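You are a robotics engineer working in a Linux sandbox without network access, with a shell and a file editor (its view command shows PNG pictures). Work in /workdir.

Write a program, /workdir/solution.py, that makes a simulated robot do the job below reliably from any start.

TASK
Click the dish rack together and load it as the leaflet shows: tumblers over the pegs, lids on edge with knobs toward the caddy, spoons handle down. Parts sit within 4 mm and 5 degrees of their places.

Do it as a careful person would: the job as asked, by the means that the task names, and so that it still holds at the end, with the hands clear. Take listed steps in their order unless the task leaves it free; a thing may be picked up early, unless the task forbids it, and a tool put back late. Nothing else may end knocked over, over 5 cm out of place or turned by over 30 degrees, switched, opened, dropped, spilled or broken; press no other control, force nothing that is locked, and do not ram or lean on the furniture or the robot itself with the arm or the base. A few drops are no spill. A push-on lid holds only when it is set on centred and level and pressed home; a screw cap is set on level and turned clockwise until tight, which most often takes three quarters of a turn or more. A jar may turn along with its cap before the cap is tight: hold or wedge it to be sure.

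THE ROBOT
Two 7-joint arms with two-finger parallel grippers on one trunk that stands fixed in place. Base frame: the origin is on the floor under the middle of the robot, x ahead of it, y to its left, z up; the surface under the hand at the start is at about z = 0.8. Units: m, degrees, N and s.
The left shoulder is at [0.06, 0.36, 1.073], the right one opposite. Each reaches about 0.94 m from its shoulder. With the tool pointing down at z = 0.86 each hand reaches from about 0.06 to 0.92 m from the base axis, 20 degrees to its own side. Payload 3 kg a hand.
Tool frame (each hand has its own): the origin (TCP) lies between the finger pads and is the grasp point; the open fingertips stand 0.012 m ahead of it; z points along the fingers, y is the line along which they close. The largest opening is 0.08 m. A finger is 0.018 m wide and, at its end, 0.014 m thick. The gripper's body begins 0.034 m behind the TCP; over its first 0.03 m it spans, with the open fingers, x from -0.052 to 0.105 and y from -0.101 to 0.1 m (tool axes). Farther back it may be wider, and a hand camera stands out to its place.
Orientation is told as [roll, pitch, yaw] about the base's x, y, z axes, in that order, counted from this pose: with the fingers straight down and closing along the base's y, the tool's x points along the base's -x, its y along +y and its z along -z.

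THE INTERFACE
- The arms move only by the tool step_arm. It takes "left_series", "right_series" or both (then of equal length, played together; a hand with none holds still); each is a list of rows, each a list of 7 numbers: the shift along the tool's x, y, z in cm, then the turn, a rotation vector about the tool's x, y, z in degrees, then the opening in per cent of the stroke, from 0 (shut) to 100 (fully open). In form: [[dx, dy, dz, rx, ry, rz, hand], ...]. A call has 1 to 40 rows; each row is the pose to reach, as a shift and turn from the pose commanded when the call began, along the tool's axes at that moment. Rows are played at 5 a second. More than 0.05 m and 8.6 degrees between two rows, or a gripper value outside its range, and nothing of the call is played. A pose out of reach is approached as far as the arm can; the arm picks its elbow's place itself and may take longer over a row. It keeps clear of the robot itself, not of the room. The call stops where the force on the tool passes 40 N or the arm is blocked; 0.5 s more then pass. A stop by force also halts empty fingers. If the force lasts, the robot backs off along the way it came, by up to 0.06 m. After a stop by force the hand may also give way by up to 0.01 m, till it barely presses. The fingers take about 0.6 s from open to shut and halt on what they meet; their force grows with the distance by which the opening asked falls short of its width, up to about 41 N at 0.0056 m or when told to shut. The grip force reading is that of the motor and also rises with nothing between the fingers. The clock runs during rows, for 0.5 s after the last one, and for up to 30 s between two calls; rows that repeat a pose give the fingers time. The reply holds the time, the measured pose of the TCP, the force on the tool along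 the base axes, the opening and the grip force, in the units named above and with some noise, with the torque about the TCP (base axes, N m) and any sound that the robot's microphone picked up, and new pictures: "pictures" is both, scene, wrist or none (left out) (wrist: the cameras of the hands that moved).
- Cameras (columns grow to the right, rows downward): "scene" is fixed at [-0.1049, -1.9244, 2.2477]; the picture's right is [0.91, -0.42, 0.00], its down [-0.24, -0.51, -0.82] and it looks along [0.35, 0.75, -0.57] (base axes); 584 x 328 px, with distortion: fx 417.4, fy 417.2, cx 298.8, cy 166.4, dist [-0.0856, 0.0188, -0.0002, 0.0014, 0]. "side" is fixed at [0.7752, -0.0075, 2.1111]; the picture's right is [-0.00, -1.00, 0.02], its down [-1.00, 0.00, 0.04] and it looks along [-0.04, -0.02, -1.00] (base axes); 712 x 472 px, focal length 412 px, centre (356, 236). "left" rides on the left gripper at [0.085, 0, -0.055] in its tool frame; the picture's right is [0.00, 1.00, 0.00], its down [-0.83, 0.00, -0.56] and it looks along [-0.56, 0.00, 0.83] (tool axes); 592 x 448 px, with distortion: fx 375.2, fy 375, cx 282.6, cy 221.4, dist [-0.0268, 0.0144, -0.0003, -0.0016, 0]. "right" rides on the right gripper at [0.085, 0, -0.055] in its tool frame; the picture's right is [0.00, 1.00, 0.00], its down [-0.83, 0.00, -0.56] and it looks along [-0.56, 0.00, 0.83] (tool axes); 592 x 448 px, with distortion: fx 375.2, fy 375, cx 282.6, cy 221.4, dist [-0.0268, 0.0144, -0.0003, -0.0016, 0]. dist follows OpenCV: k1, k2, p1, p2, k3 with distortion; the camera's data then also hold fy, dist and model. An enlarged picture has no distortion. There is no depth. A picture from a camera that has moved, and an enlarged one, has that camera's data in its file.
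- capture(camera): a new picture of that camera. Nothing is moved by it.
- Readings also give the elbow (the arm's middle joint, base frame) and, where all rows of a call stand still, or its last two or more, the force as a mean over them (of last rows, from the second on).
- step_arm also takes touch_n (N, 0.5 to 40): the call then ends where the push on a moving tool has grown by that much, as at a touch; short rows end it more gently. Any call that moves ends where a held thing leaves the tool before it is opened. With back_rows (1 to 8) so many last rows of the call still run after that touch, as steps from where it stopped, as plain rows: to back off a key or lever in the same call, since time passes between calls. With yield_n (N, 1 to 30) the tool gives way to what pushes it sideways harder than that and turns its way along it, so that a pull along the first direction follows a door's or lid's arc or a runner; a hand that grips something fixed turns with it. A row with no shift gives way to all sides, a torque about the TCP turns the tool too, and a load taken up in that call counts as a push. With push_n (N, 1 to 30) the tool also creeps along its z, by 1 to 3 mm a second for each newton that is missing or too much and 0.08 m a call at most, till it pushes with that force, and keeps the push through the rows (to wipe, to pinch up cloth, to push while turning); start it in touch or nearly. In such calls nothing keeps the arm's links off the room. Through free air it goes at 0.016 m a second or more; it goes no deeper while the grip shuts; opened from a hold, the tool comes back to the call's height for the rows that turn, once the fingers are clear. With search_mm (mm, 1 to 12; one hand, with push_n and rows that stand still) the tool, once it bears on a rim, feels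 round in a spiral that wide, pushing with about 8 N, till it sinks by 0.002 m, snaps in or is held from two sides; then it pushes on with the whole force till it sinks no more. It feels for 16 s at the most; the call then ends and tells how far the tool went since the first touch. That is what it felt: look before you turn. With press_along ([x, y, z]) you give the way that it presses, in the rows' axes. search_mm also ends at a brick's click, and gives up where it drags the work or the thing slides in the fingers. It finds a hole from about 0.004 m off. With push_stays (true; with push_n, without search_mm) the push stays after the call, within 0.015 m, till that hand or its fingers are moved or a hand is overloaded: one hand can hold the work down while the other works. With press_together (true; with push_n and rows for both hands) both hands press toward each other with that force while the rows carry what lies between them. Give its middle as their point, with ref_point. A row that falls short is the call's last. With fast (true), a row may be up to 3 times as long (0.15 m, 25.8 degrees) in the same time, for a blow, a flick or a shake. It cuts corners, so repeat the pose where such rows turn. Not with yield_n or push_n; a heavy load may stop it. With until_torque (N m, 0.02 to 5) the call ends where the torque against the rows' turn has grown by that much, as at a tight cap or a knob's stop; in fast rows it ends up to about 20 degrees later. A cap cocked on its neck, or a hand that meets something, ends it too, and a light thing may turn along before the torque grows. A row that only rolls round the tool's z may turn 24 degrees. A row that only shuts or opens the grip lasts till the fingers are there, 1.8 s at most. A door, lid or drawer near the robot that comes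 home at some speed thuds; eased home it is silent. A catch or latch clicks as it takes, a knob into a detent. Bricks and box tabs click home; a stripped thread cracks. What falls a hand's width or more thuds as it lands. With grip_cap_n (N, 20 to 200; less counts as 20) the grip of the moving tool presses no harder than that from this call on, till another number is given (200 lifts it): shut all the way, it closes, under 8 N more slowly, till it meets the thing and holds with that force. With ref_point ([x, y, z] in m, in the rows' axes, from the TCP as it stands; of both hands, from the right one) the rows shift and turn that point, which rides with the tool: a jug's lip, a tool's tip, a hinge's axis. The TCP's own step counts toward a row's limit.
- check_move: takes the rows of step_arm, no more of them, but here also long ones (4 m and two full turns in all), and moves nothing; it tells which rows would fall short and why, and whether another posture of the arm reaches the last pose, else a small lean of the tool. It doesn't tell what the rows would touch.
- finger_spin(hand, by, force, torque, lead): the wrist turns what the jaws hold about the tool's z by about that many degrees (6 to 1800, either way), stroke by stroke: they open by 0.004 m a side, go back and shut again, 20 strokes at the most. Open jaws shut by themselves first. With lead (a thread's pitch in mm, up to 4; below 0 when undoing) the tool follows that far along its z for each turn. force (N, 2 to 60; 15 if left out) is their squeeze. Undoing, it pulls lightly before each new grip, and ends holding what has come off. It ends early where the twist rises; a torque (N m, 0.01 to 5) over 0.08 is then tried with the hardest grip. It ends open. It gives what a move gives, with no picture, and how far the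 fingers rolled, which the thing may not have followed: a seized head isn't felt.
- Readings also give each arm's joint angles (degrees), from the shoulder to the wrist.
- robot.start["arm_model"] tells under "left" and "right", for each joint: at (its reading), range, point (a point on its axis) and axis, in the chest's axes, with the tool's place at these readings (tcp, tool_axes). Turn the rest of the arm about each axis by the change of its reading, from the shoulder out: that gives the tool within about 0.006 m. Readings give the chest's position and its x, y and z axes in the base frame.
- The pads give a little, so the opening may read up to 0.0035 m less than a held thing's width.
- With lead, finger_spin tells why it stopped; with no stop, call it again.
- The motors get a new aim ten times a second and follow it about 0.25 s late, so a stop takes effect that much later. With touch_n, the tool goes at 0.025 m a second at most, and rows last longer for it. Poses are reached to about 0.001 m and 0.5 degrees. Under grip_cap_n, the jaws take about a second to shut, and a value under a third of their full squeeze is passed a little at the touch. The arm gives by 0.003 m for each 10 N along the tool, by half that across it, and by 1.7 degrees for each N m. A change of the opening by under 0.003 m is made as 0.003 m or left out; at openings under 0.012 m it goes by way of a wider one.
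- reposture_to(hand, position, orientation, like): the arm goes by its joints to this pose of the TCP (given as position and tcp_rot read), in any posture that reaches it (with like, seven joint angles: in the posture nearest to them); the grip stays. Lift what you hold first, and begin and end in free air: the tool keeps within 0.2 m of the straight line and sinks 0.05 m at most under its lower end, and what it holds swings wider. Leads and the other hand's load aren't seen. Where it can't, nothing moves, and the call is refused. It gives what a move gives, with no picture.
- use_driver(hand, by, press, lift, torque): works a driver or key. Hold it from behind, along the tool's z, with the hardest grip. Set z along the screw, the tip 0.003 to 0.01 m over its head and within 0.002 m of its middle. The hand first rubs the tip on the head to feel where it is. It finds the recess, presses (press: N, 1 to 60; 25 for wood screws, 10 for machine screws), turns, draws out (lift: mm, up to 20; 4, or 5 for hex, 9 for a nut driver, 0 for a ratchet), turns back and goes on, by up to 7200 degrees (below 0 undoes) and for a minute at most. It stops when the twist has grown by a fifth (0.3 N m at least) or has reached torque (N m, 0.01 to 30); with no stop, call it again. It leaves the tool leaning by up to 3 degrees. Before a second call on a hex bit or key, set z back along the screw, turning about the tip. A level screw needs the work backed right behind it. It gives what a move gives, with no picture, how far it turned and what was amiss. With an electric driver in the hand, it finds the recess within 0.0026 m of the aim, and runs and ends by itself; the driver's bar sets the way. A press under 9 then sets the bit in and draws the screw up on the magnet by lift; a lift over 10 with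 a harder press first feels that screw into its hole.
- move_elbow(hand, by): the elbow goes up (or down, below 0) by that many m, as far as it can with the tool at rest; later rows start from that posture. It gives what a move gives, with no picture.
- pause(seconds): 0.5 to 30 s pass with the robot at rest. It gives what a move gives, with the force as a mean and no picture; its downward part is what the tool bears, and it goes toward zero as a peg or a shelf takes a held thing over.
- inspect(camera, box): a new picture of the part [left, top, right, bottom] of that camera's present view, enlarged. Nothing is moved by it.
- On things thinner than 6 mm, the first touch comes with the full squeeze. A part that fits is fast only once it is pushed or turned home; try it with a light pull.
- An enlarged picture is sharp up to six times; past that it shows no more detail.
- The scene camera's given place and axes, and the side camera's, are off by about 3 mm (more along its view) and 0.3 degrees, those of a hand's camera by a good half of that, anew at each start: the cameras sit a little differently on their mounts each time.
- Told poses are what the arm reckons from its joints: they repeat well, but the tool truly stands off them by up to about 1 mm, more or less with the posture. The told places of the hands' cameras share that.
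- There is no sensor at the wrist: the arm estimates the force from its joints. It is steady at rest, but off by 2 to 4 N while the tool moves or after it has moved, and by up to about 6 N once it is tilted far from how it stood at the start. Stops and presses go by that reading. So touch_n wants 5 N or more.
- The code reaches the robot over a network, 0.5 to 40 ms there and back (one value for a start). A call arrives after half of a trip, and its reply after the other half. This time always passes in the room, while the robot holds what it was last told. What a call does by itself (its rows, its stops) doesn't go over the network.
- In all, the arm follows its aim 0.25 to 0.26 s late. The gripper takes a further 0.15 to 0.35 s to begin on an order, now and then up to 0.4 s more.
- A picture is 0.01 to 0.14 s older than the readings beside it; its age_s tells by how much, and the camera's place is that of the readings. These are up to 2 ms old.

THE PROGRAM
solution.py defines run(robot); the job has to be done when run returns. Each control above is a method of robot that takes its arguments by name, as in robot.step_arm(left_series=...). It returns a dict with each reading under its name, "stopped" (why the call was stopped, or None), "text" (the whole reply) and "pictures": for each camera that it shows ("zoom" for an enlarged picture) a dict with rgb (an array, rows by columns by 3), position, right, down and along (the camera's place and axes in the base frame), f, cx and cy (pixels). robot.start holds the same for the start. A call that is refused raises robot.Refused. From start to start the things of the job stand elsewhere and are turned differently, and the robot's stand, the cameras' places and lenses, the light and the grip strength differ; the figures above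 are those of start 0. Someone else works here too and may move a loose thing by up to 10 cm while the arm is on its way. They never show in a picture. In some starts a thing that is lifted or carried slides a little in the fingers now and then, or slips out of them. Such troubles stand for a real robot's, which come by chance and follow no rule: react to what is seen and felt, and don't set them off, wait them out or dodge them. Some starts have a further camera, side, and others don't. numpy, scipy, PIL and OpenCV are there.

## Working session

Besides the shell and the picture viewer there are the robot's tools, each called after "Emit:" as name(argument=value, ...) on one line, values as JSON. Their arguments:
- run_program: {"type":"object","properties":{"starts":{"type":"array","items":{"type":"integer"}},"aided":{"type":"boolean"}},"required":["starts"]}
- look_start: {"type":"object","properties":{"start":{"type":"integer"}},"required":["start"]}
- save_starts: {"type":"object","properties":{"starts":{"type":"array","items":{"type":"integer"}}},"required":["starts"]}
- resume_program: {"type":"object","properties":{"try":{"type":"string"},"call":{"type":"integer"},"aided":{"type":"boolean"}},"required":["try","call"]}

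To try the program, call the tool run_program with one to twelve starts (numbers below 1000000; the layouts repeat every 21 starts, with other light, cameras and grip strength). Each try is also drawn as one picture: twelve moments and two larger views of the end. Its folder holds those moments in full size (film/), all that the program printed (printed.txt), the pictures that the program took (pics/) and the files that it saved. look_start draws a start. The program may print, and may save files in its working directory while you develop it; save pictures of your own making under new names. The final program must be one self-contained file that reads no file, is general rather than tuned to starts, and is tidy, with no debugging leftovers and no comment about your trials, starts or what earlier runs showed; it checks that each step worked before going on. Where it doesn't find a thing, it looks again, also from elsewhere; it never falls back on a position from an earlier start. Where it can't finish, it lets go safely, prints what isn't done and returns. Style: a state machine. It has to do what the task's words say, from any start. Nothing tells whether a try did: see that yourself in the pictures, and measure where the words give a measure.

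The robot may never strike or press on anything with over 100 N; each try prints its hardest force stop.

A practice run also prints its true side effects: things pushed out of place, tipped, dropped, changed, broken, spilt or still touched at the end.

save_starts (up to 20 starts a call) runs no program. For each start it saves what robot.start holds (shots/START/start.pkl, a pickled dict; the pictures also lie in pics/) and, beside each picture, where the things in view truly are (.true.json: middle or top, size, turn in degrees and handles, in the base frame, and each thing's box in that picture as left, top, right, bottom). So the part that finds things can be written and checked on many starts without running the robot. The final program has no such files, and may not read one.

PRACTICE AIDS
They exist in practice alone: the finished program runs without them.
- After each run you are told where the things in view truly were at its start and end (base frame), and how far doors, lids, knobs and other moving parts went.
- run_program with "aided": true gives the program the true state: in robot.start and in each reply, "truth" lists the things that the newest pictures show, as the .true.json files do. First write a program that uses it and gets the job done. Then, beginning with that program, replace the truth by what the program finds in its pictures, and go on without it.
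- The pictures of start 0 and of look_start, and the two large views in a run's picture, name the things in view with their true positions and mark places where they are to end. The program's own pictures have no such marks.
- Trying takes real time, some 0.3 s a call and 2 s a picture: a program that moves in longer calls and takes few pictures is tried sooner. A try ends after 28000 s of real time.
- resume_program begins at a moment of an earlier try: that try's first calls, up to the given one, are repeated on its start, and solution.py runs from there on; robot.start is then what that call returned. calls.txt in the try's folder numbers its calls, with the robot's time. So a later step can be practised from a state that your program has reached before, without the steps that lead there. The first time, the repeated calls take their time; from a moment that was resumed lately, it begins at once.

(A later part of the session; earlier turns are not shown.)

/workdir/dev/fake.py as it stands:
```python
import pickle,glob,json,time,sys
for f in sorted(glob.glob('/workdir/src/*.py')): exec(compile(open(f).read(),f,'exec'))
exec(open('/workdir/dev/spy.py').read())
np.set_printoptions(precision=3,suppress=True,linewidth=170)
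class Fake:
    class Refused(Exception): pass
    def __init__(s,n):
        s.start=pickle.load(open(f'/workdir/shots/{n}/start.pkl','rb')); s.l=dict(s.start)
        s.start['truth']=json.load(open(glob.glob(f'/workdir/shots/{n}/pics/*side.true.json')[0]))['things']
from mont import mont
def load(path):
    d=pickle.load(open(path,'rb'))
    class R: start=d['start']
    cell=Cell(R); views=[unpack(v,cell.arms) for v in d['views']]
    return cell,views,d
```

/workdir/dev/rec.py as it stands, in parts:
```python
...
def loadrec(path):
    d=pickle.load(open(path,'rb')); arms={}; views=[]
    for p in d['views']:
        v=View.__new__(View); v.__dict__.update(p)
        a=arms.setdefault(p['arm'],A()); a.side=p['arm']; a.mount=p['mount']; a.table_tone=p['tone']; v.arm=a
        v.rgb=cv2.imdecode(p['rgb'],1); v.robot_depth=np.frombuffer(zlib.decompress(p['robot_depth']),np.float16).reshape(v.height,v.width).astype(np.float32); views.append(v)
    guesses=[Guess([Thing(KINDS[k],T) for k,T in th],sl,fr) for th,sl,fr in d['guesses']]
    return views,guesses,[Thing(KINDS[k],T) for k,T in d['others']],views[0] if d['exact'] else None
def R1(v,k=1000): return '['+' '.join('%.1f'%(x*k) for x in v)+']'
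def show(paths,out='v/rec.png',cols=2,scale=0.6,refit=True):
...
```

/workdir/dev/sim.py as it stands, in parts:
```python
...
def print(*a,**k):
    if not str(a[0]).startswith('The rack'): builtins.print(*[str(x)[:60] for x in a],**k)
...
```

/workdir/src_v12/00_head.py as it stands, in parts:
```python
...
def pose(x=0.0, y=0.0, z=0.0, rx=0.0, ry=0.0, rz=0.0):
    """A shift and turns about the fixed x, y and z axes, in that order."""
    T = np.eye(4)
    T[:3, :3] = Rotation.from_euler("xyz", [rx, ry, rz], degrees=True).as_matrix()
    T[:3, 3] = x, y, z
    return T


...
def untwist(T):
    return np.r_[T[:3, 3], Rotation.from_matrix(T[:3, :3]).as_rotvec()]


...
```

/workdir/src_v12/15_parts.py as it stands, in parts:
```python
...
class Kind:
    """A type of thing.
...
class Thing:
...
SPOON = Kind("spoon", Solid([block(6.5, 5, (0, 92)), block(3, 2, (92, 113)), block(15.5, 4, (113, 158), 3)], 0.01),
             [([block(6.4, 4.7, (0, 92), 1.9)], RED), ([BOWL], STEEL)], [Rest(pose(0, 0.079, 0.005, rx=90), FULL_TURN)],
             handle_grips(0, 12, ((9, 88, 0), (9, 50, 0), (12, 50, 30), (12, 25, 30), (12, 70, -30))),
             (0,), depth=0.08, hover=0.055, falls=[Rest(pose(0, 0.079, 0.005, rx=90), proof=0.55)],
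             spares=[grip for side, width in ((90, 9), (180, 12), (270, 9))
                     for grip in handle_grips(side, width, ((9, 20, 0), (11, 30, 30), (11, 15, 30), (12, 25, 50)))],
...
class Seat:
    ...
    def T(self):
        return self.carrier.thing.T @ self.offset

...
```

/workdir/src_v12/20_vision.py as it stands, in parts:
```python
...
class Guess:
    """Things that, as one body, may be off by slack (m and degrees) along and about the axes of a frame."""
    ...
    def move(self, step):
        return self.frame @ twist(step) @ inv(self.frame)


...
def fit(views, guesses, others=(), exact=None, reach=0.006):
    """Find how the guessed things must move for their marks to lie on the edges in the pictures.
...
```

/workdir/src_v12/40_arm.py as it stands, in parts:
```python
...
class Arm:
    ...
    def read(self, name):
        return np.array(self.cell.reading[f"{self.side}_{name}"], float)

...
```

```bash
cd /workdir && cp sol_v12.py solution.py; cat > dev/tr.sh <<'EOF'
# tr.sh RUN pattern: true changes with the state and call before them
awk -v pat="$2" '/^STATE/{st=$2" "$3" "$4} /^  #[0-9]+ t=/{call=$1" "$2" "$3" "$4} /TRUE/ && $0~pat {$1=""; print st" | "call" |"$0}' runs/$1/log.txt | cut -c1-190
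EOF
for s in 323 325 330 320 329; do echo == $s; bash dev/tr.sh 053_start$s "small|large" | grep -v 'grasp\|carry\|^align lid'; done
```

```text
== 323
insert lid 1 | #196 t=293.1 r step | 196 step ('large', 760, 38, 1041, 89, -179) (16 listed)
release lid 1 | #197 t=294.2 r step | 197 step ('large', 760, 37, 1040, 90, -179) (16 listed)
release lid 1 | #198 t=295.6 r step | 198 step ('large', 760, 36, 1040, 91, -180) (16 listed)
insert lid 2 | #221 t=329.8 r step | 221 step ('large', 761, -32, 1040, 89, -179) (16 listed)
release lid 2 | #222 t=330.9 r step | 222 step ('large', 761, -34, 1040, 91, 180) (16 listed)
release lid 2 | #223 t=332.4 r step | 223 step ('large', 761, -35, 1040, 92, 179) (16 listed)
insert lid 3 | #248 t=371.6 r step | 248 step ('small', 761, -102, 1024, 89, -178) (16 listed)
release lid 3 | #249 t=372.7 r step | 249 step ('small', 761, -104, 1023, 92, 178) (16 listed)
insert lid 4 | #273 t=407.4 r step | 273 step ('small', 762, -171, 1024, 88, -7) (16 listed)
release lid 4 | #274 t=408.5 r step | 274 step ('small', 762, -174, 1021, 98, 25) (16 listed)
release lid 4 | #275 t=409.9 r step | 275 step ('small', 762, -176, 1020, 100, 31) (16 listed)
== 325
insert lid 1 | #159 t=234.0 r step | 159 step ('large', 752, 65, 1041, 89, -175) (16 listed)
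release lid 1 | #160 t=235.1 r step | 160 step ('large', 752, 63, 1040, 91, -175) (16 listed)
insert lid 2 | #185 t=272.4 r step | 185 step ('large', 757, -5, 1041, 89, -175) (16 listed)
release lid 2 | #186 t=273.5 r step | 186 step ('large', 757, -7, 1040, 91, -177) (16 listed)
insert lid 3 | #211 t=310.0 r step | 211 step ('small', 761, -75, 1024, 89, -63) (16 listed)
release lid 3 | #212 t=311.1 r step | 212 step ('small', 762, -78, 1020, 99, 94) (16 listed)
release lid 3 | #213 t=312.6 r step | 213 step ('small', 762, -78, 1020, 100, 94) (16 listed)
insert lid 4 | #237 t=344.4 r step | 237 step ('small', 767, -146, 1023, 90, 4) (16 listed)
release lid 4 | #238 t=345.5 r step | 238 step ('small', 767, -146, 1023, 90, 5) (16 listed)
== 330
insert lid 1 | #174 t=263.5 r step | 174 step ('large', 761, -12, 1041, 89, -180) (16 listed)
release lid 1 | #175 t=264.7 r step | 175 step ('large', 761, -15, 1040, 91, 180) (16 listed)
insert lid 2 | #200 t=303.9 r step | 200 step ('large', 761, -82, 1041, 89, -178) (16 listed)
release lid 2 | #201 t=305.0 r step | 201 step ('large', 760, -84, 1040, 90, -180) (16 listed)
release lid 2 | #202 t=306.5 r step | 202 step ('large', 760, -85, 1040, 91, 179) (16 listed)
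insert lid 3 | #225 t=340.4 r step | 225 step ('small', 762, -153, 1024, 89, -179) (16 listed)
release lid 3 | #226 t=341.4 r step | 226 step ('small', 761, -154, 1023, 91, 179) (16 listed)
insert lid 4 | #252 t=380.4 r step | 252 step ('small', 761, -223, 1024, 89, 179) (16 listed)
release lid 4 | #253 t=381.6 r step | 253 step ('small', 761, -224, 1023, 91, -179) (16 listed)
release caddy  | #280 t=420.3 r step | 280 step ('small', 761, -225, 1023, 91, -179) (16 listed)
release spoon 2 | #336 t=524.7 r step | 336 step ('small', 761, -225, 1023, 92, -179) (16 listed)
release spoon 4 | #393 t=630.6 r step | 393 step ('small', 761, -225, 1023, 93, -178) (16 listed)
release spoon 5 | #421 t=699.8 r step | 421 step ('red-h', 680, -293, 1045, 0, 180) ('small', 761, -225, 1022, 93, -178) (16 listed)
choose   | #421 t=699.8 r step | 424 capt ('small', 761, -226, 1022, 95, -177) (16 listed)
== 320
insert lid 1 | #176 t=254.5 r step | 176 step ('large', 761, 77, 1041, 89, -172) (16 listed)
release lid 1 | #177 t=255.6 r step | 177 step ('large', 761, 76, 1040, 90, 180) (16 listed)
release lid 1 | #178 t=256.9 r step | 178 step ('large', 761, 75, 1040, 91, 171) (16 listed)
release lid 1 | #179 t=258.0 r step | 179 step ('large', 761, 75, 1040, 91, 170) (16 listed)
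insert lid 2 | #202 t=291.2 r step | 202 step ('large', 761, 8, 1041, 89, 179) (16 listed)
release lid 2 | #203 t=292.3 r step | 203 step ('large', 761, 6, 1040, 90, -180) (16 listed)
release lid 2 | #204 t=294.0 r step | 204 step ('large', 761, 5, 1040, 91, -179) (16 listed)
insert lid 3 | #227 t=327.3 r step | 227 step ('large', 761, 75, 1040, 91, 169) ('rack ', 761, -50, 979, 0, 180) ('small', 761, -63, 1024, 89, -179) (16 listed)
release lid 3 | #228 t=328.4 r step | 228 step ('small', 761, -64, 1023, 91, 180) (16 listed)
insert lid 4 | #253 t=362.1 r step | 253 step ('small', 760, -134, 1023, 90, 180) (16 listed)
release lid 4 | #254 t=363.0 r step | 254 step ('small', 761, -135, 1023, 91, 179) (16 listed)
release spoon 5 | #410 t=642.6 r step | 410 step ('large', 762, 4, 1040, 92, -179) (16 listed)
== 329
insert lid 1 | #161 t=232.9 r step | 161 step ('large', 772, -1, 1041, 89, 175) (16 listed)
release lid 1 | #162 t=234.0 r step | 162 step ('large', 772, -3, 1040, 90, -178) (16 listed)
release lid 1 | #163 t=235.5 r step | 163 step ('large', 772, -8, 1039, 94, -165) (16 listed)
insert lid 2 | #187 t=274.2 r step | 187 step ('large', 772, -73, 1041, 89, 179) (16 listed)
release lid 2 | #188 t=275.4 r step | 188 step ('large', 773, -75, 1040, 90, 180) (16 listed)
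release lid 2 | #189 t=276.7 r step | 189 step ('large', 773, -77, 1040, 91, -178) (16 listed)
insert lid 3 | #213 t=310.5 r step | 213 step ('small', 772, -144, 1024, 88, 3) (16 listed)
release lid 3 | #214 t=311.6 r step | 214 step ('small', 772, -146, 1023, 91, -3) (16 listed)
insert lid 4 | #241 t=349.9 r step | 241 step ('small', 772, -214, 1024, 89, -159) (16 listed)
release lid 4 | #242 t=351.0 r step | 242 step ('small', 772, -215, 1023, 91, 167) (16 listed)
insert caddy  | #285 t=422.8 r step | 285 step ('large', 772, -8, 1039, 95, -165) ('small', 772, -216, 1023, 91, 166) ('spoon', 773, -287, 1003, 0, 180) (16 listed)
approach spoon 3 | #346 t=519.4 l repo | 346 repo ('large', 773, -77, 1040, 92, -178) (16 listed)
```

```bash
cd /workdir && for s in 327 329 330; do echo == $s; bash dev/tr.sh 053_start$s "red-h|spoon" ; done
```

```text
== 327
insert caddy  | #262 t=373.8 l step | 262 step ('small', 761, -63, 1023, 91, 179) ('spoon', 763, -205, 1003, 0, -180) (16 listed)
insert spoon 3 | #340 t=549.5 r step | 340 step ('red-h', 764, -205, 1049, 2, -180) (16 listed)
release spoon 3 | #341 t=550.6 r step | 341 step ('red-h', 763, -197, 1045, 4, -179) (16 listed)
insert spoon 4 | #367 t=608.0 r step | 367 step ('red-h', 724, -206, 1051, 2, -179) (16 listed)
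release spoon 4 | #368 t=609.1 r step | 368 step ('red-h', 723, -197, 1045, 5, -180) (16 listed)
insert spoon 5 | #398 t=695.3 r step | 398 step ('red-h', 684, -206, 1051, 2, -180) (16 listed)
release spoon 5 | #399 t=696.5 r step | 399 step ('red-h', 684, -197, 1045, 4, -180) (16 listed)
choose   | #401 t=699.3 r step | 406 capt ('red-h', 803, -196, 1045, 5, -180) (16 listed)
== 329
insert caddy  | #285 t=422.8 r step | 285 step ('large', 772, -8, 1039, 95, -165) ('small', 772, -216, 1023, 91, 166) ('spoon', 773, -287, 1003, 0, 180) (16 listed)
insert spoon 1 | #313 t=463.2 r step | 313 step ('red-h', 852, -286, 1051, 1, 170) (16 listed)
release spoon 1 | #314 t=464.3 r step | 314 step ('red-h', 852, -286, 1045, 0, 170) (16 listed)
insert spoon 3 | #370 t=554.4 r step | 370 step ('red-h', 772, -287, 1051, 1, -180) (16 listed)
release spoon 3 | #371 t=555.5 r step | 371 step ('red-h', 771, -286, 1045, 0, -180) (16 listed)
release spoon 3 | #372 t=556.7 r step | 372 step ('red-h', 772, -286, 1045, 0, -180) (16 listed)
insert spoon 4 | #397 t=600.8 r step | 397 step ('red-h', 732, -286, 1051, 1, -180) (16 listed)
release spoon 4 | #398 t=601.9 r step | 398 step ('red-h', 732, -285, 1045, 0, -180) (16 listed)
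release spoon 4 | #399 t=603.0 r step | 399 step ('red-h', 732, -279, 1045, 5, 180) (16 listed)
== 330
insert caddy  | #279 t=418.8 r step | 279 step ('spoon', 760, -296, 1003, 0, 180) (16 listed)
insert spoon 1 | #306 t=476.8 r step | 306 step ('red-h', 839, -295, 1047, 0, 170) (16 listed)
release spoon 1 | #307 t=477.8 r step | 307 step ('red-h', 839, -295, 1045, 0, 170) (16 listed)
insert spoon 4 | #390 t=627.3 r step | 390 step ('red-h', 719, -295, 1046, 0, -180) (16 listed)
release spoon 4 | #391 t=628.4 r step | 391 step ('red-h', 718, -294, 1045, 1, -180) (16 listed)
release spoon 4 | #392 t=629.5 r step | 392 step ('red-h', 718, -295, 1045, 0, -180) (16 listed)
insert spoon 5 | #418 t=696.4 r step | 418 step ('red-h', 679, -294, 1046, 0, 180) (16 listed)
release spoon 5 | #419 t=697.4 r step | 419 step ('red-h', 680, -293, 1045, 0, 180) (16 listed)
release spoon 5 | #420 t=698.5 r step | 420 step ('red-h', 679, -293, 1045, 0, 180) (16 listed)
release spoon 5 | #421 t=699.8 r step | 421 step ('red-h', 680, -293, 1045, 0, 180) ('small', 761, -225, 1022, 93, -178) (16 listed)
```

```bash
cd /workdir && for d in runs/053_start*; do echo == $d; awk '/^STATE/{st=$2" "$3" "$4} /^  #[0-9]+ t=/{ if (st ~ /^align lid/) {match($0,/F=\[[^]]*\]/); f0=substr($0,RSTART,RLENGTH)} if (st ~ /^insert lid/) {match($0,/p=\[[^]]*\]/); p=substr($0,RSTART,RLENGTH); match($0,/F=\[[^]]*\]/); printf "%s %s %s -> %s %s", st, p, f0, substr($0,RSTART,RLENGTH), ($0 ~ /stop/ ? "STOP" : "")} if (st ~ /^release lid/ && !n++) {match($0,/p=\[[^]]*\]/); p=substr($0,RSTART,RLENGTH);match($0,/F=\[[^]]*\]/); printf " | %s %s", p, substr($0,RSTART,RLENGTH)} if (st !~ /^release/) n=0} /^STATE check lid/{print ""}' $d/log.txt | grep 'lid [34]'; done
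```

```text
== runs/053_start320
insert lid 3 p=[0.7607, -0.0717, 1.0277] F=[1.4, -0.3, 1.7] -> F=[0.7, 2.8, 2.8]  | p=[0.7608, -0.0721, 1.0276] F=[0.0, 0.8, 2.4]
insert lid 4 p=[0.7605, -0.1424, 1.0271] F=[0.1, -0.1, 1.1] -> F=[0.7, 1.1, 1.9]  | p=[0.7606, -0.1426, 1.0258] F=[0.8, 0.5, 1.2]
== runs/053_start323
insert lid 3 p=[0.7614, -0.1117, 1.0285] F=[1.5, 0.7, 0.3] -> F=[-0.5, 0.9, 2.6]  | p=[0.7619, -0.1119, 1.0276] F=[0.4, 0.9, 1.3]
insert lid 4 p=[0.7618, -0.1811, 1.0281] F=[1.7, -0.5, 0.4] -> F=[3.1, 1.7, 1.3]  | p=[0.7618, -0.1815, 1.028] F=[1.5, -0.5, 1.9]
== runs/053_start325
insert lid 3 p=[0.7621, -0.0854, 1.0268] F=[-0.5, -0.9, -0.7] -> F=[-0.5, 0.9, 1.6]  | p=[0.7622, -0.0857, 1.0256] F=[-1.2, -1.2, 0.1]
insert lid 4 p=[0.7679, -0.1554, 1.0279] F=[-0.7, -0.1, -1.1] -> F=[-2.2, 0.4, 0.3]  | p=[0.7679, -0.1555, 1.0279] F=[-2.2, -0.9, 0.1]
== runs/053_start327
insert lid 3 p=[0.7612, -0.0727, 1.0288] F=[2.2, -1.2, 1.0] -> F=[0.8, -1.0, 2.3]  | p=[0.7612, -0.0729, 1.0283] F=[2.0, -1.1, 1.5]
insert lid 4 p=[0.7613, -0.1416, 1.0278] F=[1.7, -2.1, 0.6] -> F=[1.2, -0.6, 2.3]  | p=[0.7611, -0.1421, 1.0277] F=[1.2, -0.1, 1.2]
== runs/053_start328
insert lid 3 p=[0.7594, -0.0521, 1.0274] F=[0.0, 0.5, -1.8] -> F=[-1.3, 0.6, 0.8]  | p=[0.7594, -0.0527, 1.0267] F=[-1.2, -0.2, -1.3]
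insert lid 4 p=[0.759, -0.1227, 1.0272] F=[0.9, 0.3, -0.3] -> F=[-0.2, 2.0, 0.3]  | p=[0.759, -0.1229, 1.026] F=[-0.3, 0.7, -0.7]
== runs/053_start329
insert lid 3 p=[0.7719, -0.154, 1.0293] F=[-3.1, 1.2, -3.0] -> F=[-1.9, -1.3, -1.7]  | p=[0.7719, -0.1541, 1.0293] F=[-1.8, -1.4, -1.1]
insert lid 4 p=[0.7717, -0.2241, 1.0282] F=[-1.6, 1.5, -2.6] -> F=[-2.7, 1.9, -0.6]  | p=[0.7717, -0.2241, 1.0281] F=[-2.9, 1.4, -0.9]
== runs/053_start330
insert lid 3 p=[0.7614, -0.1621, 1.0275] F=[0.3, -1.3, -0.5] -> F=[0.2, -1.3, 0.9]  | p=[0.7615, -0.1624, 1.0273] F=[0.9, -2.1, 0.3]
insert lid 4 p=[0.7609, -0.2315, 1.0276] F=[0.1, -1.2, -0.1] -> F=[-1.0, 0.6, 2.3]  | p=[0.7609, -0.2321, 1.0273] F=[0.8, -0.7, 0.4]
== runs/053_start331
insert lid 3 p=[0.7615, -0.1234, 1.0289] F=[-1.9, -3.6, 0.5] -> F=[-1.7, 0.4, 3.4]  | p=[0.7618, -0.1239, 1.028] F=[-0.6, -1.5, 0.9]
insert lid 4 p=[0.7613, -0.1931, 1.0282] F=[1.7, -0.9, -0.2] -> F=[0.2, 0.9, 2.4]  | p=[0.7613, -0.1935, 1.0275] F=[0.6, 0.4, 0.7]
== runs/053_start335
insert lid 3 p=[0.7596, -0.1118, 1.0287] F=[-0.2, 3.2, 0.8] -> F=[1.4, 4.1, 3.8]  | p=[0.7607, -0.1124, 1.0273] F=[0.5, 2.8, 1.9]
insert lid 4 p=[0.7604, -0.1817, 1.0278] F=[1.6, 1.9, 0.2] -> F=[0.8, 3.2, 2.3]  | p=[0.7604, -0.1821, 1.0273] F=[0.1, 2.0, 0.8]
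== runs/053_start336
insert lid 3 p=[0.7583, -0.0412, 1.0278] F=[-2.0, -1.1, 1.0] -> F=[-0.1, -0.1, 4.4]  | p=[0.7584, -0.0413, 1.0271] F=[-1.7, -1.6, 1.2]
insert lid 4 p=[0.7547, -0.1115, 1.0277] F=[-1.9, 0.5, 1.8] -> F=[-2.6, 0.0, 2.2]  | p=[0.7547, -0.1115, 1.0277] F=[-2.9, -0.8, 2.7]
== runs/053_start338
insert lid 3 p=[0.7606, -0.1038, 1.0271] F=[-2.4, 0.2, 1.1] -> F=[-2.7, 3.2, -0.4]  | p=[0.761, -0.1039, 1.0271] F=[-2.0, 1.1, 0.6]
insert lid 4 p=[0.7606, -0.174, 1.025] F=[-1.3, 0.7, 0.0] -> F=[-1.6, 2.4, 4.1]  | p=[0.7606, -0.1742, 1.0247] F=[-2.3, 0.3, 1.9]
== runs/053_start341
insert lid 3 p=[0.7618, -0.0826, 1.0287] F=[0.2, 1.8, 2.6] -> F=[-2.6, 3.3, 2.6]  | p=[0.7624, -0.0837, 1.0286] F=[-1.8, 2.5, 1.6]
insert lid 4 p=[0.7668, -0.1544, 1.0276] F=[-1.1, -0.1, -0.4] -> F=[-2.7, 2.2, 4.3]  | p=[0.7669, -0.1545, 1.0265] F=[-1.3, 1.2, 2.7]
```

```bash
cd /workdir && for s in 327 329 330 328; do echo == $s; grep -E 'fit@.*align spoon|insert spoon|TRUE.*step.*red-h' runs/053_start$s/log.txt | cut -c1-130 | tail -22; done
```

```text
== 327
    fit@282 align spoon [-0.5 0.4 1.3] [0.1 0.6 -0.1] s=0.94 n=84 | caddy [-0.4 -0.6 0.4] [-0.0 -0.0 -0.2] s=0.89 n=85
    fit@285 align spoon [-0.2 0.2 0.1] [-0.0 -0.1 -0.0] s=0.93 n=83 | caddy [-0.1 0.0 0.3] [-0.0 -0.0 -0.0] s=0.86 n=80
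STATE insert spoon 1
    fit@308 align spoon [0.4 0.8 0.8] [0.0 0.3 -0.1] s=0.92 n=81 | caddy [-0.3 0.7 0.6] [-0.0 -0.1 0.1] s=0.81 n=69
    fit@311 align spoon [-0.1 0.1 0.0] [0.1 -0.1 0.0] s=0.93 n=82 | caddy [-0.1 -0.0 0.5] [-0.0 -0.0 -0.0] s=0.82 n=74
STATE insert spoon 2
    fit@334 align spoon [-1.7 1.1 1.2] [0.0 0.3 -0.2] s=0.91 n=77 | caddy [0.0 0.1 0.3] [-0.0 -0.1 0.1] s=0.76 n=63
    fit@337 align spoon [-0.5 0.0 -0.2] [0.1 -0.0 -0.1] s=0.93 n=82 | caddy [0.3 -0.1 0.3] [-0.0 -0.0 0.1] s=0.78 n=68
STATE insert spoon 3
      TRUE 340 step ('red-h', 764, -205, 1049, 2, -180) (16 listed)
      TRUE 341 step ('red-h', 763, -197, 1045, 4, -179) (16 listed)
    fit@361 align spoon [0.1 1.2 0.7] [-0.0 0.1 -0.2] s=0.92 n=82 | caddy [-1.3 0.7 0.6] [-0.0 -0.0 -0.0] s=0.77 n=58
    fit@364 align spoon [0.2 0.3 0.3] [0.0 0.1 -0.1] s=0.94 n=84 | caddy [-0.2 0.4 0.3] [-0.0 -0.0 -0.0] s=0.75 n=58
STATE insert spoon 4
      TRUE 367 step ('red-h', 724, -206, 1051, 2, -179) (16 listed)
      TRUE 368 step ('red-h', 723, -197, 1045, 5, -180) (16 listed)
    fit@392 align spoon [-0.6 1.3 0.9] [-0.0 0.4 -0.1] s=0.92 n=82 | caddy [-0.5 0.5 0.3] [0.0 0.0 0.1] s=0.76 n=68
    fit@395 align spoon [-0.3 -0.3 0.1] [0.1 0.0 -0.0] s=0.94 n=83 | caddy [0.0 0.2 0.3] [0.0 0.0 0.0] s=0.76 n=68
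STATE insert spoon 5
      TRUE 398 step ('red-h', 684, -206, 1051, 2, -180) (16 listed)
      TRUE 399 step ('red-h', 684, -197, 1045, 4, -180) (16 listed)
== 329
    fit@310 align spoon [0.4 0.1 0.2] [0.2 -0.0 -0.1] s=0.92 n=82 | caddy [-0.4 0.3 0.4] [-0.0 0.0 -0.1] s=0.88 n=85
STATE insert spoon 1
      TRUE 313 step ('red-h', 852, -286, 1051, 1, 170) (16 listed)
      TRUE 314 step ('red-h', 852, -286, 1045, 0, 170) (16 listed)
    fit@334 align spoon [1.7 0.6 0.0] [0.1 0.6 0.1] s=0.89 n=72 | caddy [-0.3 0.7 0.9] [-0.0 -0.0 0.2] s=0.81 n=69
    fit@337 align spoon [0.3 -0.2 0.3] [0.2 0.1 0.0] s=0.92 n=80 | caddy [-0.2 0.7 0.5] [-0.0 -0.0 0.0] s=0.78 n=67
STATE insert spoon 2
    fit@364 align spoon [1.4 0.7 0.5] [0.1 0.5 0.1] s=0.90 n=75 | caddy [-0.5 1.6 0.9] [-0.0 0.0 0.1] s=0.79 n=68
    fit@367 align spoon [-0.3 0.2 -0.5] [0.2 0.0 -0.0] s=0.91 n=79 | caddy [-0.3 0.1 0.4] [-0.0 -0.0 -0.0] s=0.81 n=67
STATE insert spoon 3
      TRUE 370 step ('red-h', 772, -287, 1051, 1, -180) (16 listed)
      TRUE 371 step ('red-h', 771, -286, 1045, 0, -180) (16 listed)
      TRUE 372 step ('red-h', 772, -286, 1045, 0, -180) (16 listed)
    fit@391 align spoon [1.9 0.5 0.5] [0.1 0.3 0.1] s=0.90 n=77 | caddy [-0.5 1.5 0.5] [-0.0 0.0 0.0] s=0.74 n=53
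    fit@394 align spoon [0.1 -0.2 0.2] [0.1 0.1 -0.1] s=0.91 n=79 | caddy [-0.3 0.6 0.4] [-0.0 0.0 -0.0] s=0.73 n=53
STATE insert spoon 4
      TRUE 397 step ('red-h', 732, -286, 1051, 1, -180) (16 listed)
      TRUE 398 step ('red-h', 732, -285, 1045, 0, -180) (16 listed)
      TRUE 399 step ('red-h', 732, -279, 1045, 5, 180) (16 listed)
    fit@440 align spoon [0.8 0.9 -0.1] [0.1 0.3 0.0] s=0.92 n=83 | caddy [-1.6 1.2 0.8] [0.0 0.0 0.1] s=0.70 n=45
    fit@443 align spoon [-0.3 0.1 -0.0] [0.2 0.1 -0.0] s=0.91 n=76 | caddy [-0.5 0.1 0.4] [0.0 0.0 -0.0] s=0.67 n=45
STATE insert spoon 5
== 330
STATE insert spoon 1
      TRUE 306 step ('red-h', 839, -295, 1047, 0, 170) (16 listed)
      TRUE 307 step ('red-h', 839, -295, 1045, 0, 170) (16 listed)
    fit@328 align spoon [0.6 -0.4 -0.7] [0.1 0.2 0.2] s=0.89 n=71 | caddy [0.3 -0.2 0.4] [-0.1 0.1 0.0] s=0.76 n=64
    fit@331 align spoon [0.0 0.2 -0.0] [0.1 0.1 0.0] s=0.91 n=75 | caddy [-0.1 -0.0 0.2] [-0.1 0.1 -0.0] s=0.75 n=68
STATE insert spoon 2
    fit@355 align spoon [0.7 -0.2 -1.1] [0.2 0.1 0.3] s=0.91 n=78 | caddy [0.4 0.1 0.3] [-0.1 0.1 -0.1] s=0.75 n=65
    fit@358 align spoon [0.1 -0.1 -0.0] [0.1 0.1 -0.0] s=0.94 n=84 | caddy [0.0 -0.0 0.1] [-0.0 0.0 -0.0] s=0.75 n=67
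STATE insert spoon 3
    fit@384 align spoon [0.5 -0.6 -0.4] [0.1 0.2 0.2] s=0.95 n=88 | caddy [-0.6 0.1 0.2] [-0.0 0.1 -0.1] s=0.70 n=49
    fit@387 align spoon [-0.4 0.0 -0.3] [0.2 -0.0 0.0] s=0.91 n=76 | caddy [-0.2 -0.2 0.1] [-0.0 0.1 -0.0] s=0.70 n=50
STATE insert spoon 4
      TRUE 390 step ('red-h', 719, -295, 1046, 0, -180) (16 listed)
      TRUE 391 step ('red-h', 718, -294, 1045, 1, -180) (16 listed)
      TRUE 392 step ('red-h', 718, -295, 1045, 0, -180) (16 listed)
    fit@412 align spoon [0.9 -0.2 -0.4] [0.2 0.4 0.2] s=0.93 n=81 | caddy [-1.5 0.0 0.2] [-0.1 0.1 -0.0] s=0.65 n=45
    fit@415 align spoon [-0.2 -0.2 0.0] [0.1 -0.1 0.0] s=0.91 n=75 | caddy [-0.4 -0.2 0.0] [-0.0 0.1 -0.1] s=0.65 n=45
STATE insert spoon 5
      TRUE 418 step ('red-h', 679, -294, 1046, 0, 180) (16 listed)
      TRUE 419 step ('red-h', 680, -293, 1045, 0, 180) (16 listed)
      TRUE 420 step ('red-h', 679, -293, 1045, 0, 180) (16 listed)
      TRUE 421 step ('red-h', 680, -293, 1045, 0, 180) ('small', 761, -225, 1022, 93, -178) (16 listed)
== 328
    fit@326 align spoon [0.5 -0.7 0.1] [0.3 0.4 -0.4] s=0.92 n=79 | caddy [-0.8 -1.0 0.8] [0.0 -0.1 0.1] s=0.80 n=76
    fit@329 align spoon [-0.0 0.4 -0.3] [0.0 -0.1 -0.0] s=0.93 n=84 | caddy [-0.1 -0.2 0.4] [0.0 -0.1 0.0] s=0.82 n=75
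STATE insert spoon 2
    fit@353 align spoon [0.5 -1.5 -0.3] [0.2 0.0 0.1] s=0.94 n=85 | caddy [0.4 -1.2 0.7] [0.0 -0.1 0.2] s=0.77 n=69
    fit@356 align spoon [0.4 0.1 0.3] [0.1 0.2 0.2] s=0.95 n=85 | caddy [0.1 0.1 0.2] [0.0 -0.1 0.0] s=0.79 n=68
STATE insert spoon 3
      TRUE 359 step ('red-h', 761, -185, 1051, 1, -179) (16 listed)
      TRUE 360 step ('red-h', 762, -183, 1045, 0, -179) (16 listed)
      TRUE 361 step ('red-h', 761, -183, 1045, 0, -179) (16 listed)
    fit@380 align spoon [1.0 0.5 -0.1] [0.2 0.4 -0.4] s=0.93 n=82 | caddy [-0.5 0.1 0.7] [0.1 -0.0 0.3] s=0.74 n=58
    fit@383 align spoon [0.1 -0.5 0.1] [0.2 -0.0 0.0] s=0.94 n=84 | caddy [-0.0 0.1 0.2] [0.0 -0.0 0.1] s=0.76 n=61
STATE insert spoon 4
      TRUE 386 step ('red-h', 721, -185, 1050, 1, -179) (16 listed)
      TRUE 387 step ('red-h', 719, -184, 1045, 1, -179) (16 listed)
      TRUE 388 step ('red-h', 720, -184, 1045, 0, -179) (16 listed)
    fit@407 align spoon [-0.1 -0.8 -0.2] [0.3 0.3 -0.1] s=0.93 n=82 | caddy [-1.9 -0.6 0.5] [0.1 -0.0 0.1] s=0.64 n=39
    fit@410 align spoon [-0.1 0.1 -0.0] [0.1 -0.1 0.0] s=0.95 n=86 | caddy [-0.2 -0.0 0.3] [0.1 -0.0 0.0] s=0.61 n=38
STATE insert spoon 5
      TRUE 413 step ('red-h', 681, -186, 1051, 1, -179) (16 listed)
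      TRUE 414 step ('red-h', 682, -186, 1045, 1, -179) (16 listed)
      TRUE 415 step ('red-h', 681, -186, 1045, 1, -179) (16 listed)
      TRUE 416 step ('red-h', 680, -186, 1045, 0, -179) (16 listed)
```

```bash
cd /workdir && cat dev/rec.py; ls runs/053_start327/rec | tail -22; for d in runs/053_start*; do echo -n "$d "; grep -E 'fit@.*check spoon' $d/log.txt | sed -E 's/.*spoon (\[[^]]*\]) (\[[^]]*\]) (s=[0-9.]*).*/\2/' | head -5 | tr '\n' ' '; echo; done
```

```text
exec(open('/workdir/dev/fake.py').read())
import zlib,os
KINDS={k.name:k for k in list(globals().values()) if isinstance(k,Kind)}
KINDS['mat with the leaflet behind it'] = MAT
class A: pass
def loadrec(path):
    d=pickle.load(open(path,'rb')); arms={}; views=[]
    for p in d['views']:
        v=View.__new__(View); v.__dict__.update(p)
        a=arms.setdefault(p['arm'],A()); a.side=p['arm']; a.mount=p['mount']; a.table_tone=p['tone']; v.arm=a
        v.rgb=cv2.imdecode(p['rgb'],1); v.robot_depth=np.frombuffer(zlib.decompress(p['robot_depth']),np.float16).reshape(v.height,v.width).astype(np.float32); views.append(v)
    guesses=[Guess([Thing(KINDS[k],T) for k,T in th],sl,fr) for th,sl,fr in d['guesses']]
    return views,guesses,[Thing(KINDS[k],T) for k,T in d['others']],views[0] if d['exact'] else None
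def R1(v,k=1000): return '['+' '.join('%.1f'%(x*k) for x in v)+']'
def show(paths,out='v/rec.png',cols=2,scale=0.6,refit=True):
    ims=[]
    for path in paths:
        views,gs,others,exact=loadrec(path); ms=fit(views,gs,others,exact)
        ths=[Thing(t.kind,(m.move if refit else np.eye(4))@t.T) for g,m in zip(gs,ms) for t in g.things]
        for v in views:
            im=overlay(v,[(t.kind,t.T,others+[o for o in ths if o is not t]) for t in ths])[...,::-1].copy()
            cv2.putText(im,os.path.basename(path)[:-4]+' '+v.arm.side+' '+' '.join('%.2f'%m.support for m in ms),(8,30),0,1,(0,255,255),2); ims.append(cv2.resize(im,None,fx=scale,fy=scale,interpolation=cv2.INTER_AREA))
    while len(ims)%cols: ims.append(ims[0]*0)
    cv2.imwrite(out,np.vstack([np.hstack(ims[i:i+cols]) for i in range(0,len(ims),cols)]))
if __name__=='__main__' and sys.argv[0].endswith('rec.py'):
    run_,cols,scale,*ns=sys.argv[1:]
    show([glob.glob(f'/workdir/runs/{run_}_*/rec/{int(n):04d}_*')[0] for n in ns],cols=int(cols),scale=float(scale))
0364_align_spoon.pkl
0371_check_spoon.pkl
0377_approach_spoon.pkl
0379_approach_spoon.pkl
0392_align_spoon.pkl
0395_align_spoon.pkl
0402_check_spoon.pkl
state0031.pkl
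state0048.pkl
state0082.pkl
state0116.pkl
state0140.pkl
state0164.pkl
state0190.pkl
state0216.pkl
state0241.pkl
state0267.pkl
state0293.pkl
state0319.pkl
state0345.pkl
state0372.pkl
state0403.pkl
runs/053_start320 [-0.3 0.0 0.0] [1.3 -0.3 0.1] [-1.1 -0.3 0.1] [-1.8 1.0 -0.1] [-0.1 0.3 0.2] 
runs/053_start323 [-0.7 0.1 -0.0] [0.7 -0.5 -0.3] [-0.5 0.1 0.0] [-2.5 1.1 -0.2] [0.3 -0.7 -0.3] 
runs/053_start325 [-1.2 -0.2 0.2] [1.0 -0.3 -0.0] [0.5 -0.1 0.1] [1.1 -0.1 0.1] [0.9 0.2 -0.4] 
runs/053_start327 [-0.2 -0.7 -0.1] [-0.3 -0.4 0.3] [0.3 -0.1 -0.1] [-0.5 0.3 0.3] [0.5 1.6 -0.1] 
runs/053_start328 [-0.7 -0.1 -0.4] [0.2 -0.5 0.4] [-0.3 0.3 -0.4] [-2.2 0.8 -0.4] [0.9 0.8 -0.1] 
runs/053_start329 [-1.2 0.4 -0.2] [0.8 0.0 -0.0] [-0.4 -1.4 -0.1] [1.3 -0.1 0.5] [0.3 0.7 -0.1] 
runs/053_start330 [-1.3 0.8 -0.4] [2.2 0.5 -0.2] [-1.1 -0.1 -0.0] [0.6 0.2 0.3] [0.5 0.3 -0.5] 
runs/053_start331 [-0.7 0.8 -0.3] [0.8 -0.3 -0.3] [-0.4 0.1 0.2] [-2.2 1.6 -0.5] [0.2 -0.7 -0.3] 
runs/053_start335 [-0.9 -0.1 0.1] [1.0 -0.0 -0.2] [-0.1 -0.0 -0.0] [-1.9 1.2 -0.2] [1.1 1.1 0.0] 
runs/053_start336 [-0.6 0.4 0.0] [2.5 -0.1 -0.6] [0.4 -0.3 0.1] [-1.7 1.1 -0.2] [1.0 2.6 -0.3] 
runs/053_start338 [-1.2 -0.5 0.2] [0.6 -0.6 -0.2] [-0.4 -0.3 0.3] [-1.9 1.4 -0.5] [0.9 1.7 0.1] 
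runs/053_start341 [-1.1 0.1 0.2] [0.7 0.1 -0.1] [0.1 1.4 -0.1] [1.0 0.3 0.6] [0.3 -1.5 -0.2] 
```

```bash
cd /workdir && cat > dev/t410.py <<'EOF'
# where the bowl of an upright spoon is seen against its handle
exec(open('/workdir/dev/rec.py').read())
HANDLE=Kind('h',SPOON.solid,SPOON.marks[:1]); TOP=Kind('b',SPOON.solid,SPOON.marks[1:])
rows=[]
for run in sorted(glob.glob('runs/053_start*')):
    if run[-3:] in ('327','329'): continue
    out=[]
    for p in sorted(glob.glob(run+'/rec/*check_spoon.pkl')):
        views,gs,others,exact=loadrec(p); T=gs[0].things[0].T
        for _ in range(2):
            m,r=fit(views,[Guess([Thing(SPOON,T)],(0.003,0.003,0.001,0.01,0.01,1)),gs[1]],others,exact); T=m.move@T
        h,b,r=fit(views,[Guess([Thing(HANDLE,T)],(0.003,0.003,0.001,0.01,0.01,0.5),T),Guess([Thing(TOP,T)],(0.003,0.003,0.002,0.01,0.01,0.5),T),gs[1]],others,exact) if 0 else (None,)*3
        h,_=fit(views,[Guess([Thing(HANDLE,T)],(0.003,0.003,0.001,0.01,0.01,0.5),T),gs[1]],others,exact)
        b,_=fit(views,[Guess([Thing(TOP,T)],(0.003,0.003,0.002,0.01,0.01,0.5),T),gs[1]],others,exact)
        f,_=fit(views,[Guess([Thing(SPOON,T)],(0.003,0.003,0.002,4,4,0.5),T@pose(z=0.08)),gs[1]],others,exact)
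        d=untwist(inv(T)@inv(h.move)@b.move@T)[:3]; e=untwist(inv(T)@f.move@T)[3:]*57.3
        rows.append([*d*1000,*e]); out.append(R1(d)+'%.1f'%e[0])
    print(run[-3:],*out)
print(np.median(rows,0).round(2),np.std(rows,0).round(2))
EOF
OMP_NUM_THREADS=1 python dev/t410.py; OMP_NUM_THREADS=1 python -c "
exec(open('/workdir/dev/rec.py').read())
show(['runs/053_start327/rec/0364_align_spoon.pkl','runs/053_start327/rec/0395_align_spoon.pkl'],cols=2,scale=0.7)"
```

```text
320 [-0.4 -0.6 0.4]0.3 [-0.3 -0.7 -0.1]0.2 [-0.1 -0.8 0.1]0.3 [-0.6 -1.2 0.7]0.5 [-0.2 -0.4 0.3]0.3
323 [0.1 -0.9 0.6]0.6 [0.0 -1.1 -0.3]0.7 [-0.1 -0.9 -0.3]0.6 [-0.2 -0.8 0.6]0.4
325 [-1.0 -1.0 0.7]1.3 [-0.3 -1.4 -0.1]0.5 [-0.2 -1.1 0.8]0.9 [0.2 -1.3 -0.0]0.3 [0.0 -1.3 0.2]0.5
328 [-0.2 -0.7 0.1]0.6 [-0.7 -0.8 -0.0]0.3 [-0.5 -1.0 -0.1]0.0 [0.4 -1.7 -0.4]1.1 [0.1 -0.9 0.2]0.9
330 [-0.9 -1.5 -0.1]1.4 [-0.8 -0.9 -0.6]0.6 [-0.8 -1.3 -0.6]0.4 [-0.8 -1.0 0.4]0.4 [-0.7 -1.4 0.3]0.8
331 [-1.1 -1.1 -0.0]1.0 [-1.0 -1.0 -0.3]-0.4 [-0.9 -1.0 -0.0]-0.1 [-0.0 -1.6 -0.2]1.0 [-0.8 -1.2 0.3]1.0
335 [-0.9 -1.1 0.1]0.9 [-0.3 -1.6 -0.6]0.2 [-0.9 -0.9 -0.1]0.1 [-0.5 -1.3 0.2]0.8 [-0.9 -1.0 0.1]1.0Traceback (most recent call last):
  File "/workdir/dev/t410.py", line 11, in <module>
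    m,r=fit(views,[Guess([Thing(SPOON,T)],(0.003,0.003,0.001,0.01,0.01,1)),gs[1]],others,exact); T=m.move@T
                                                                           ~~^^^
IndexError: list index out of range
```

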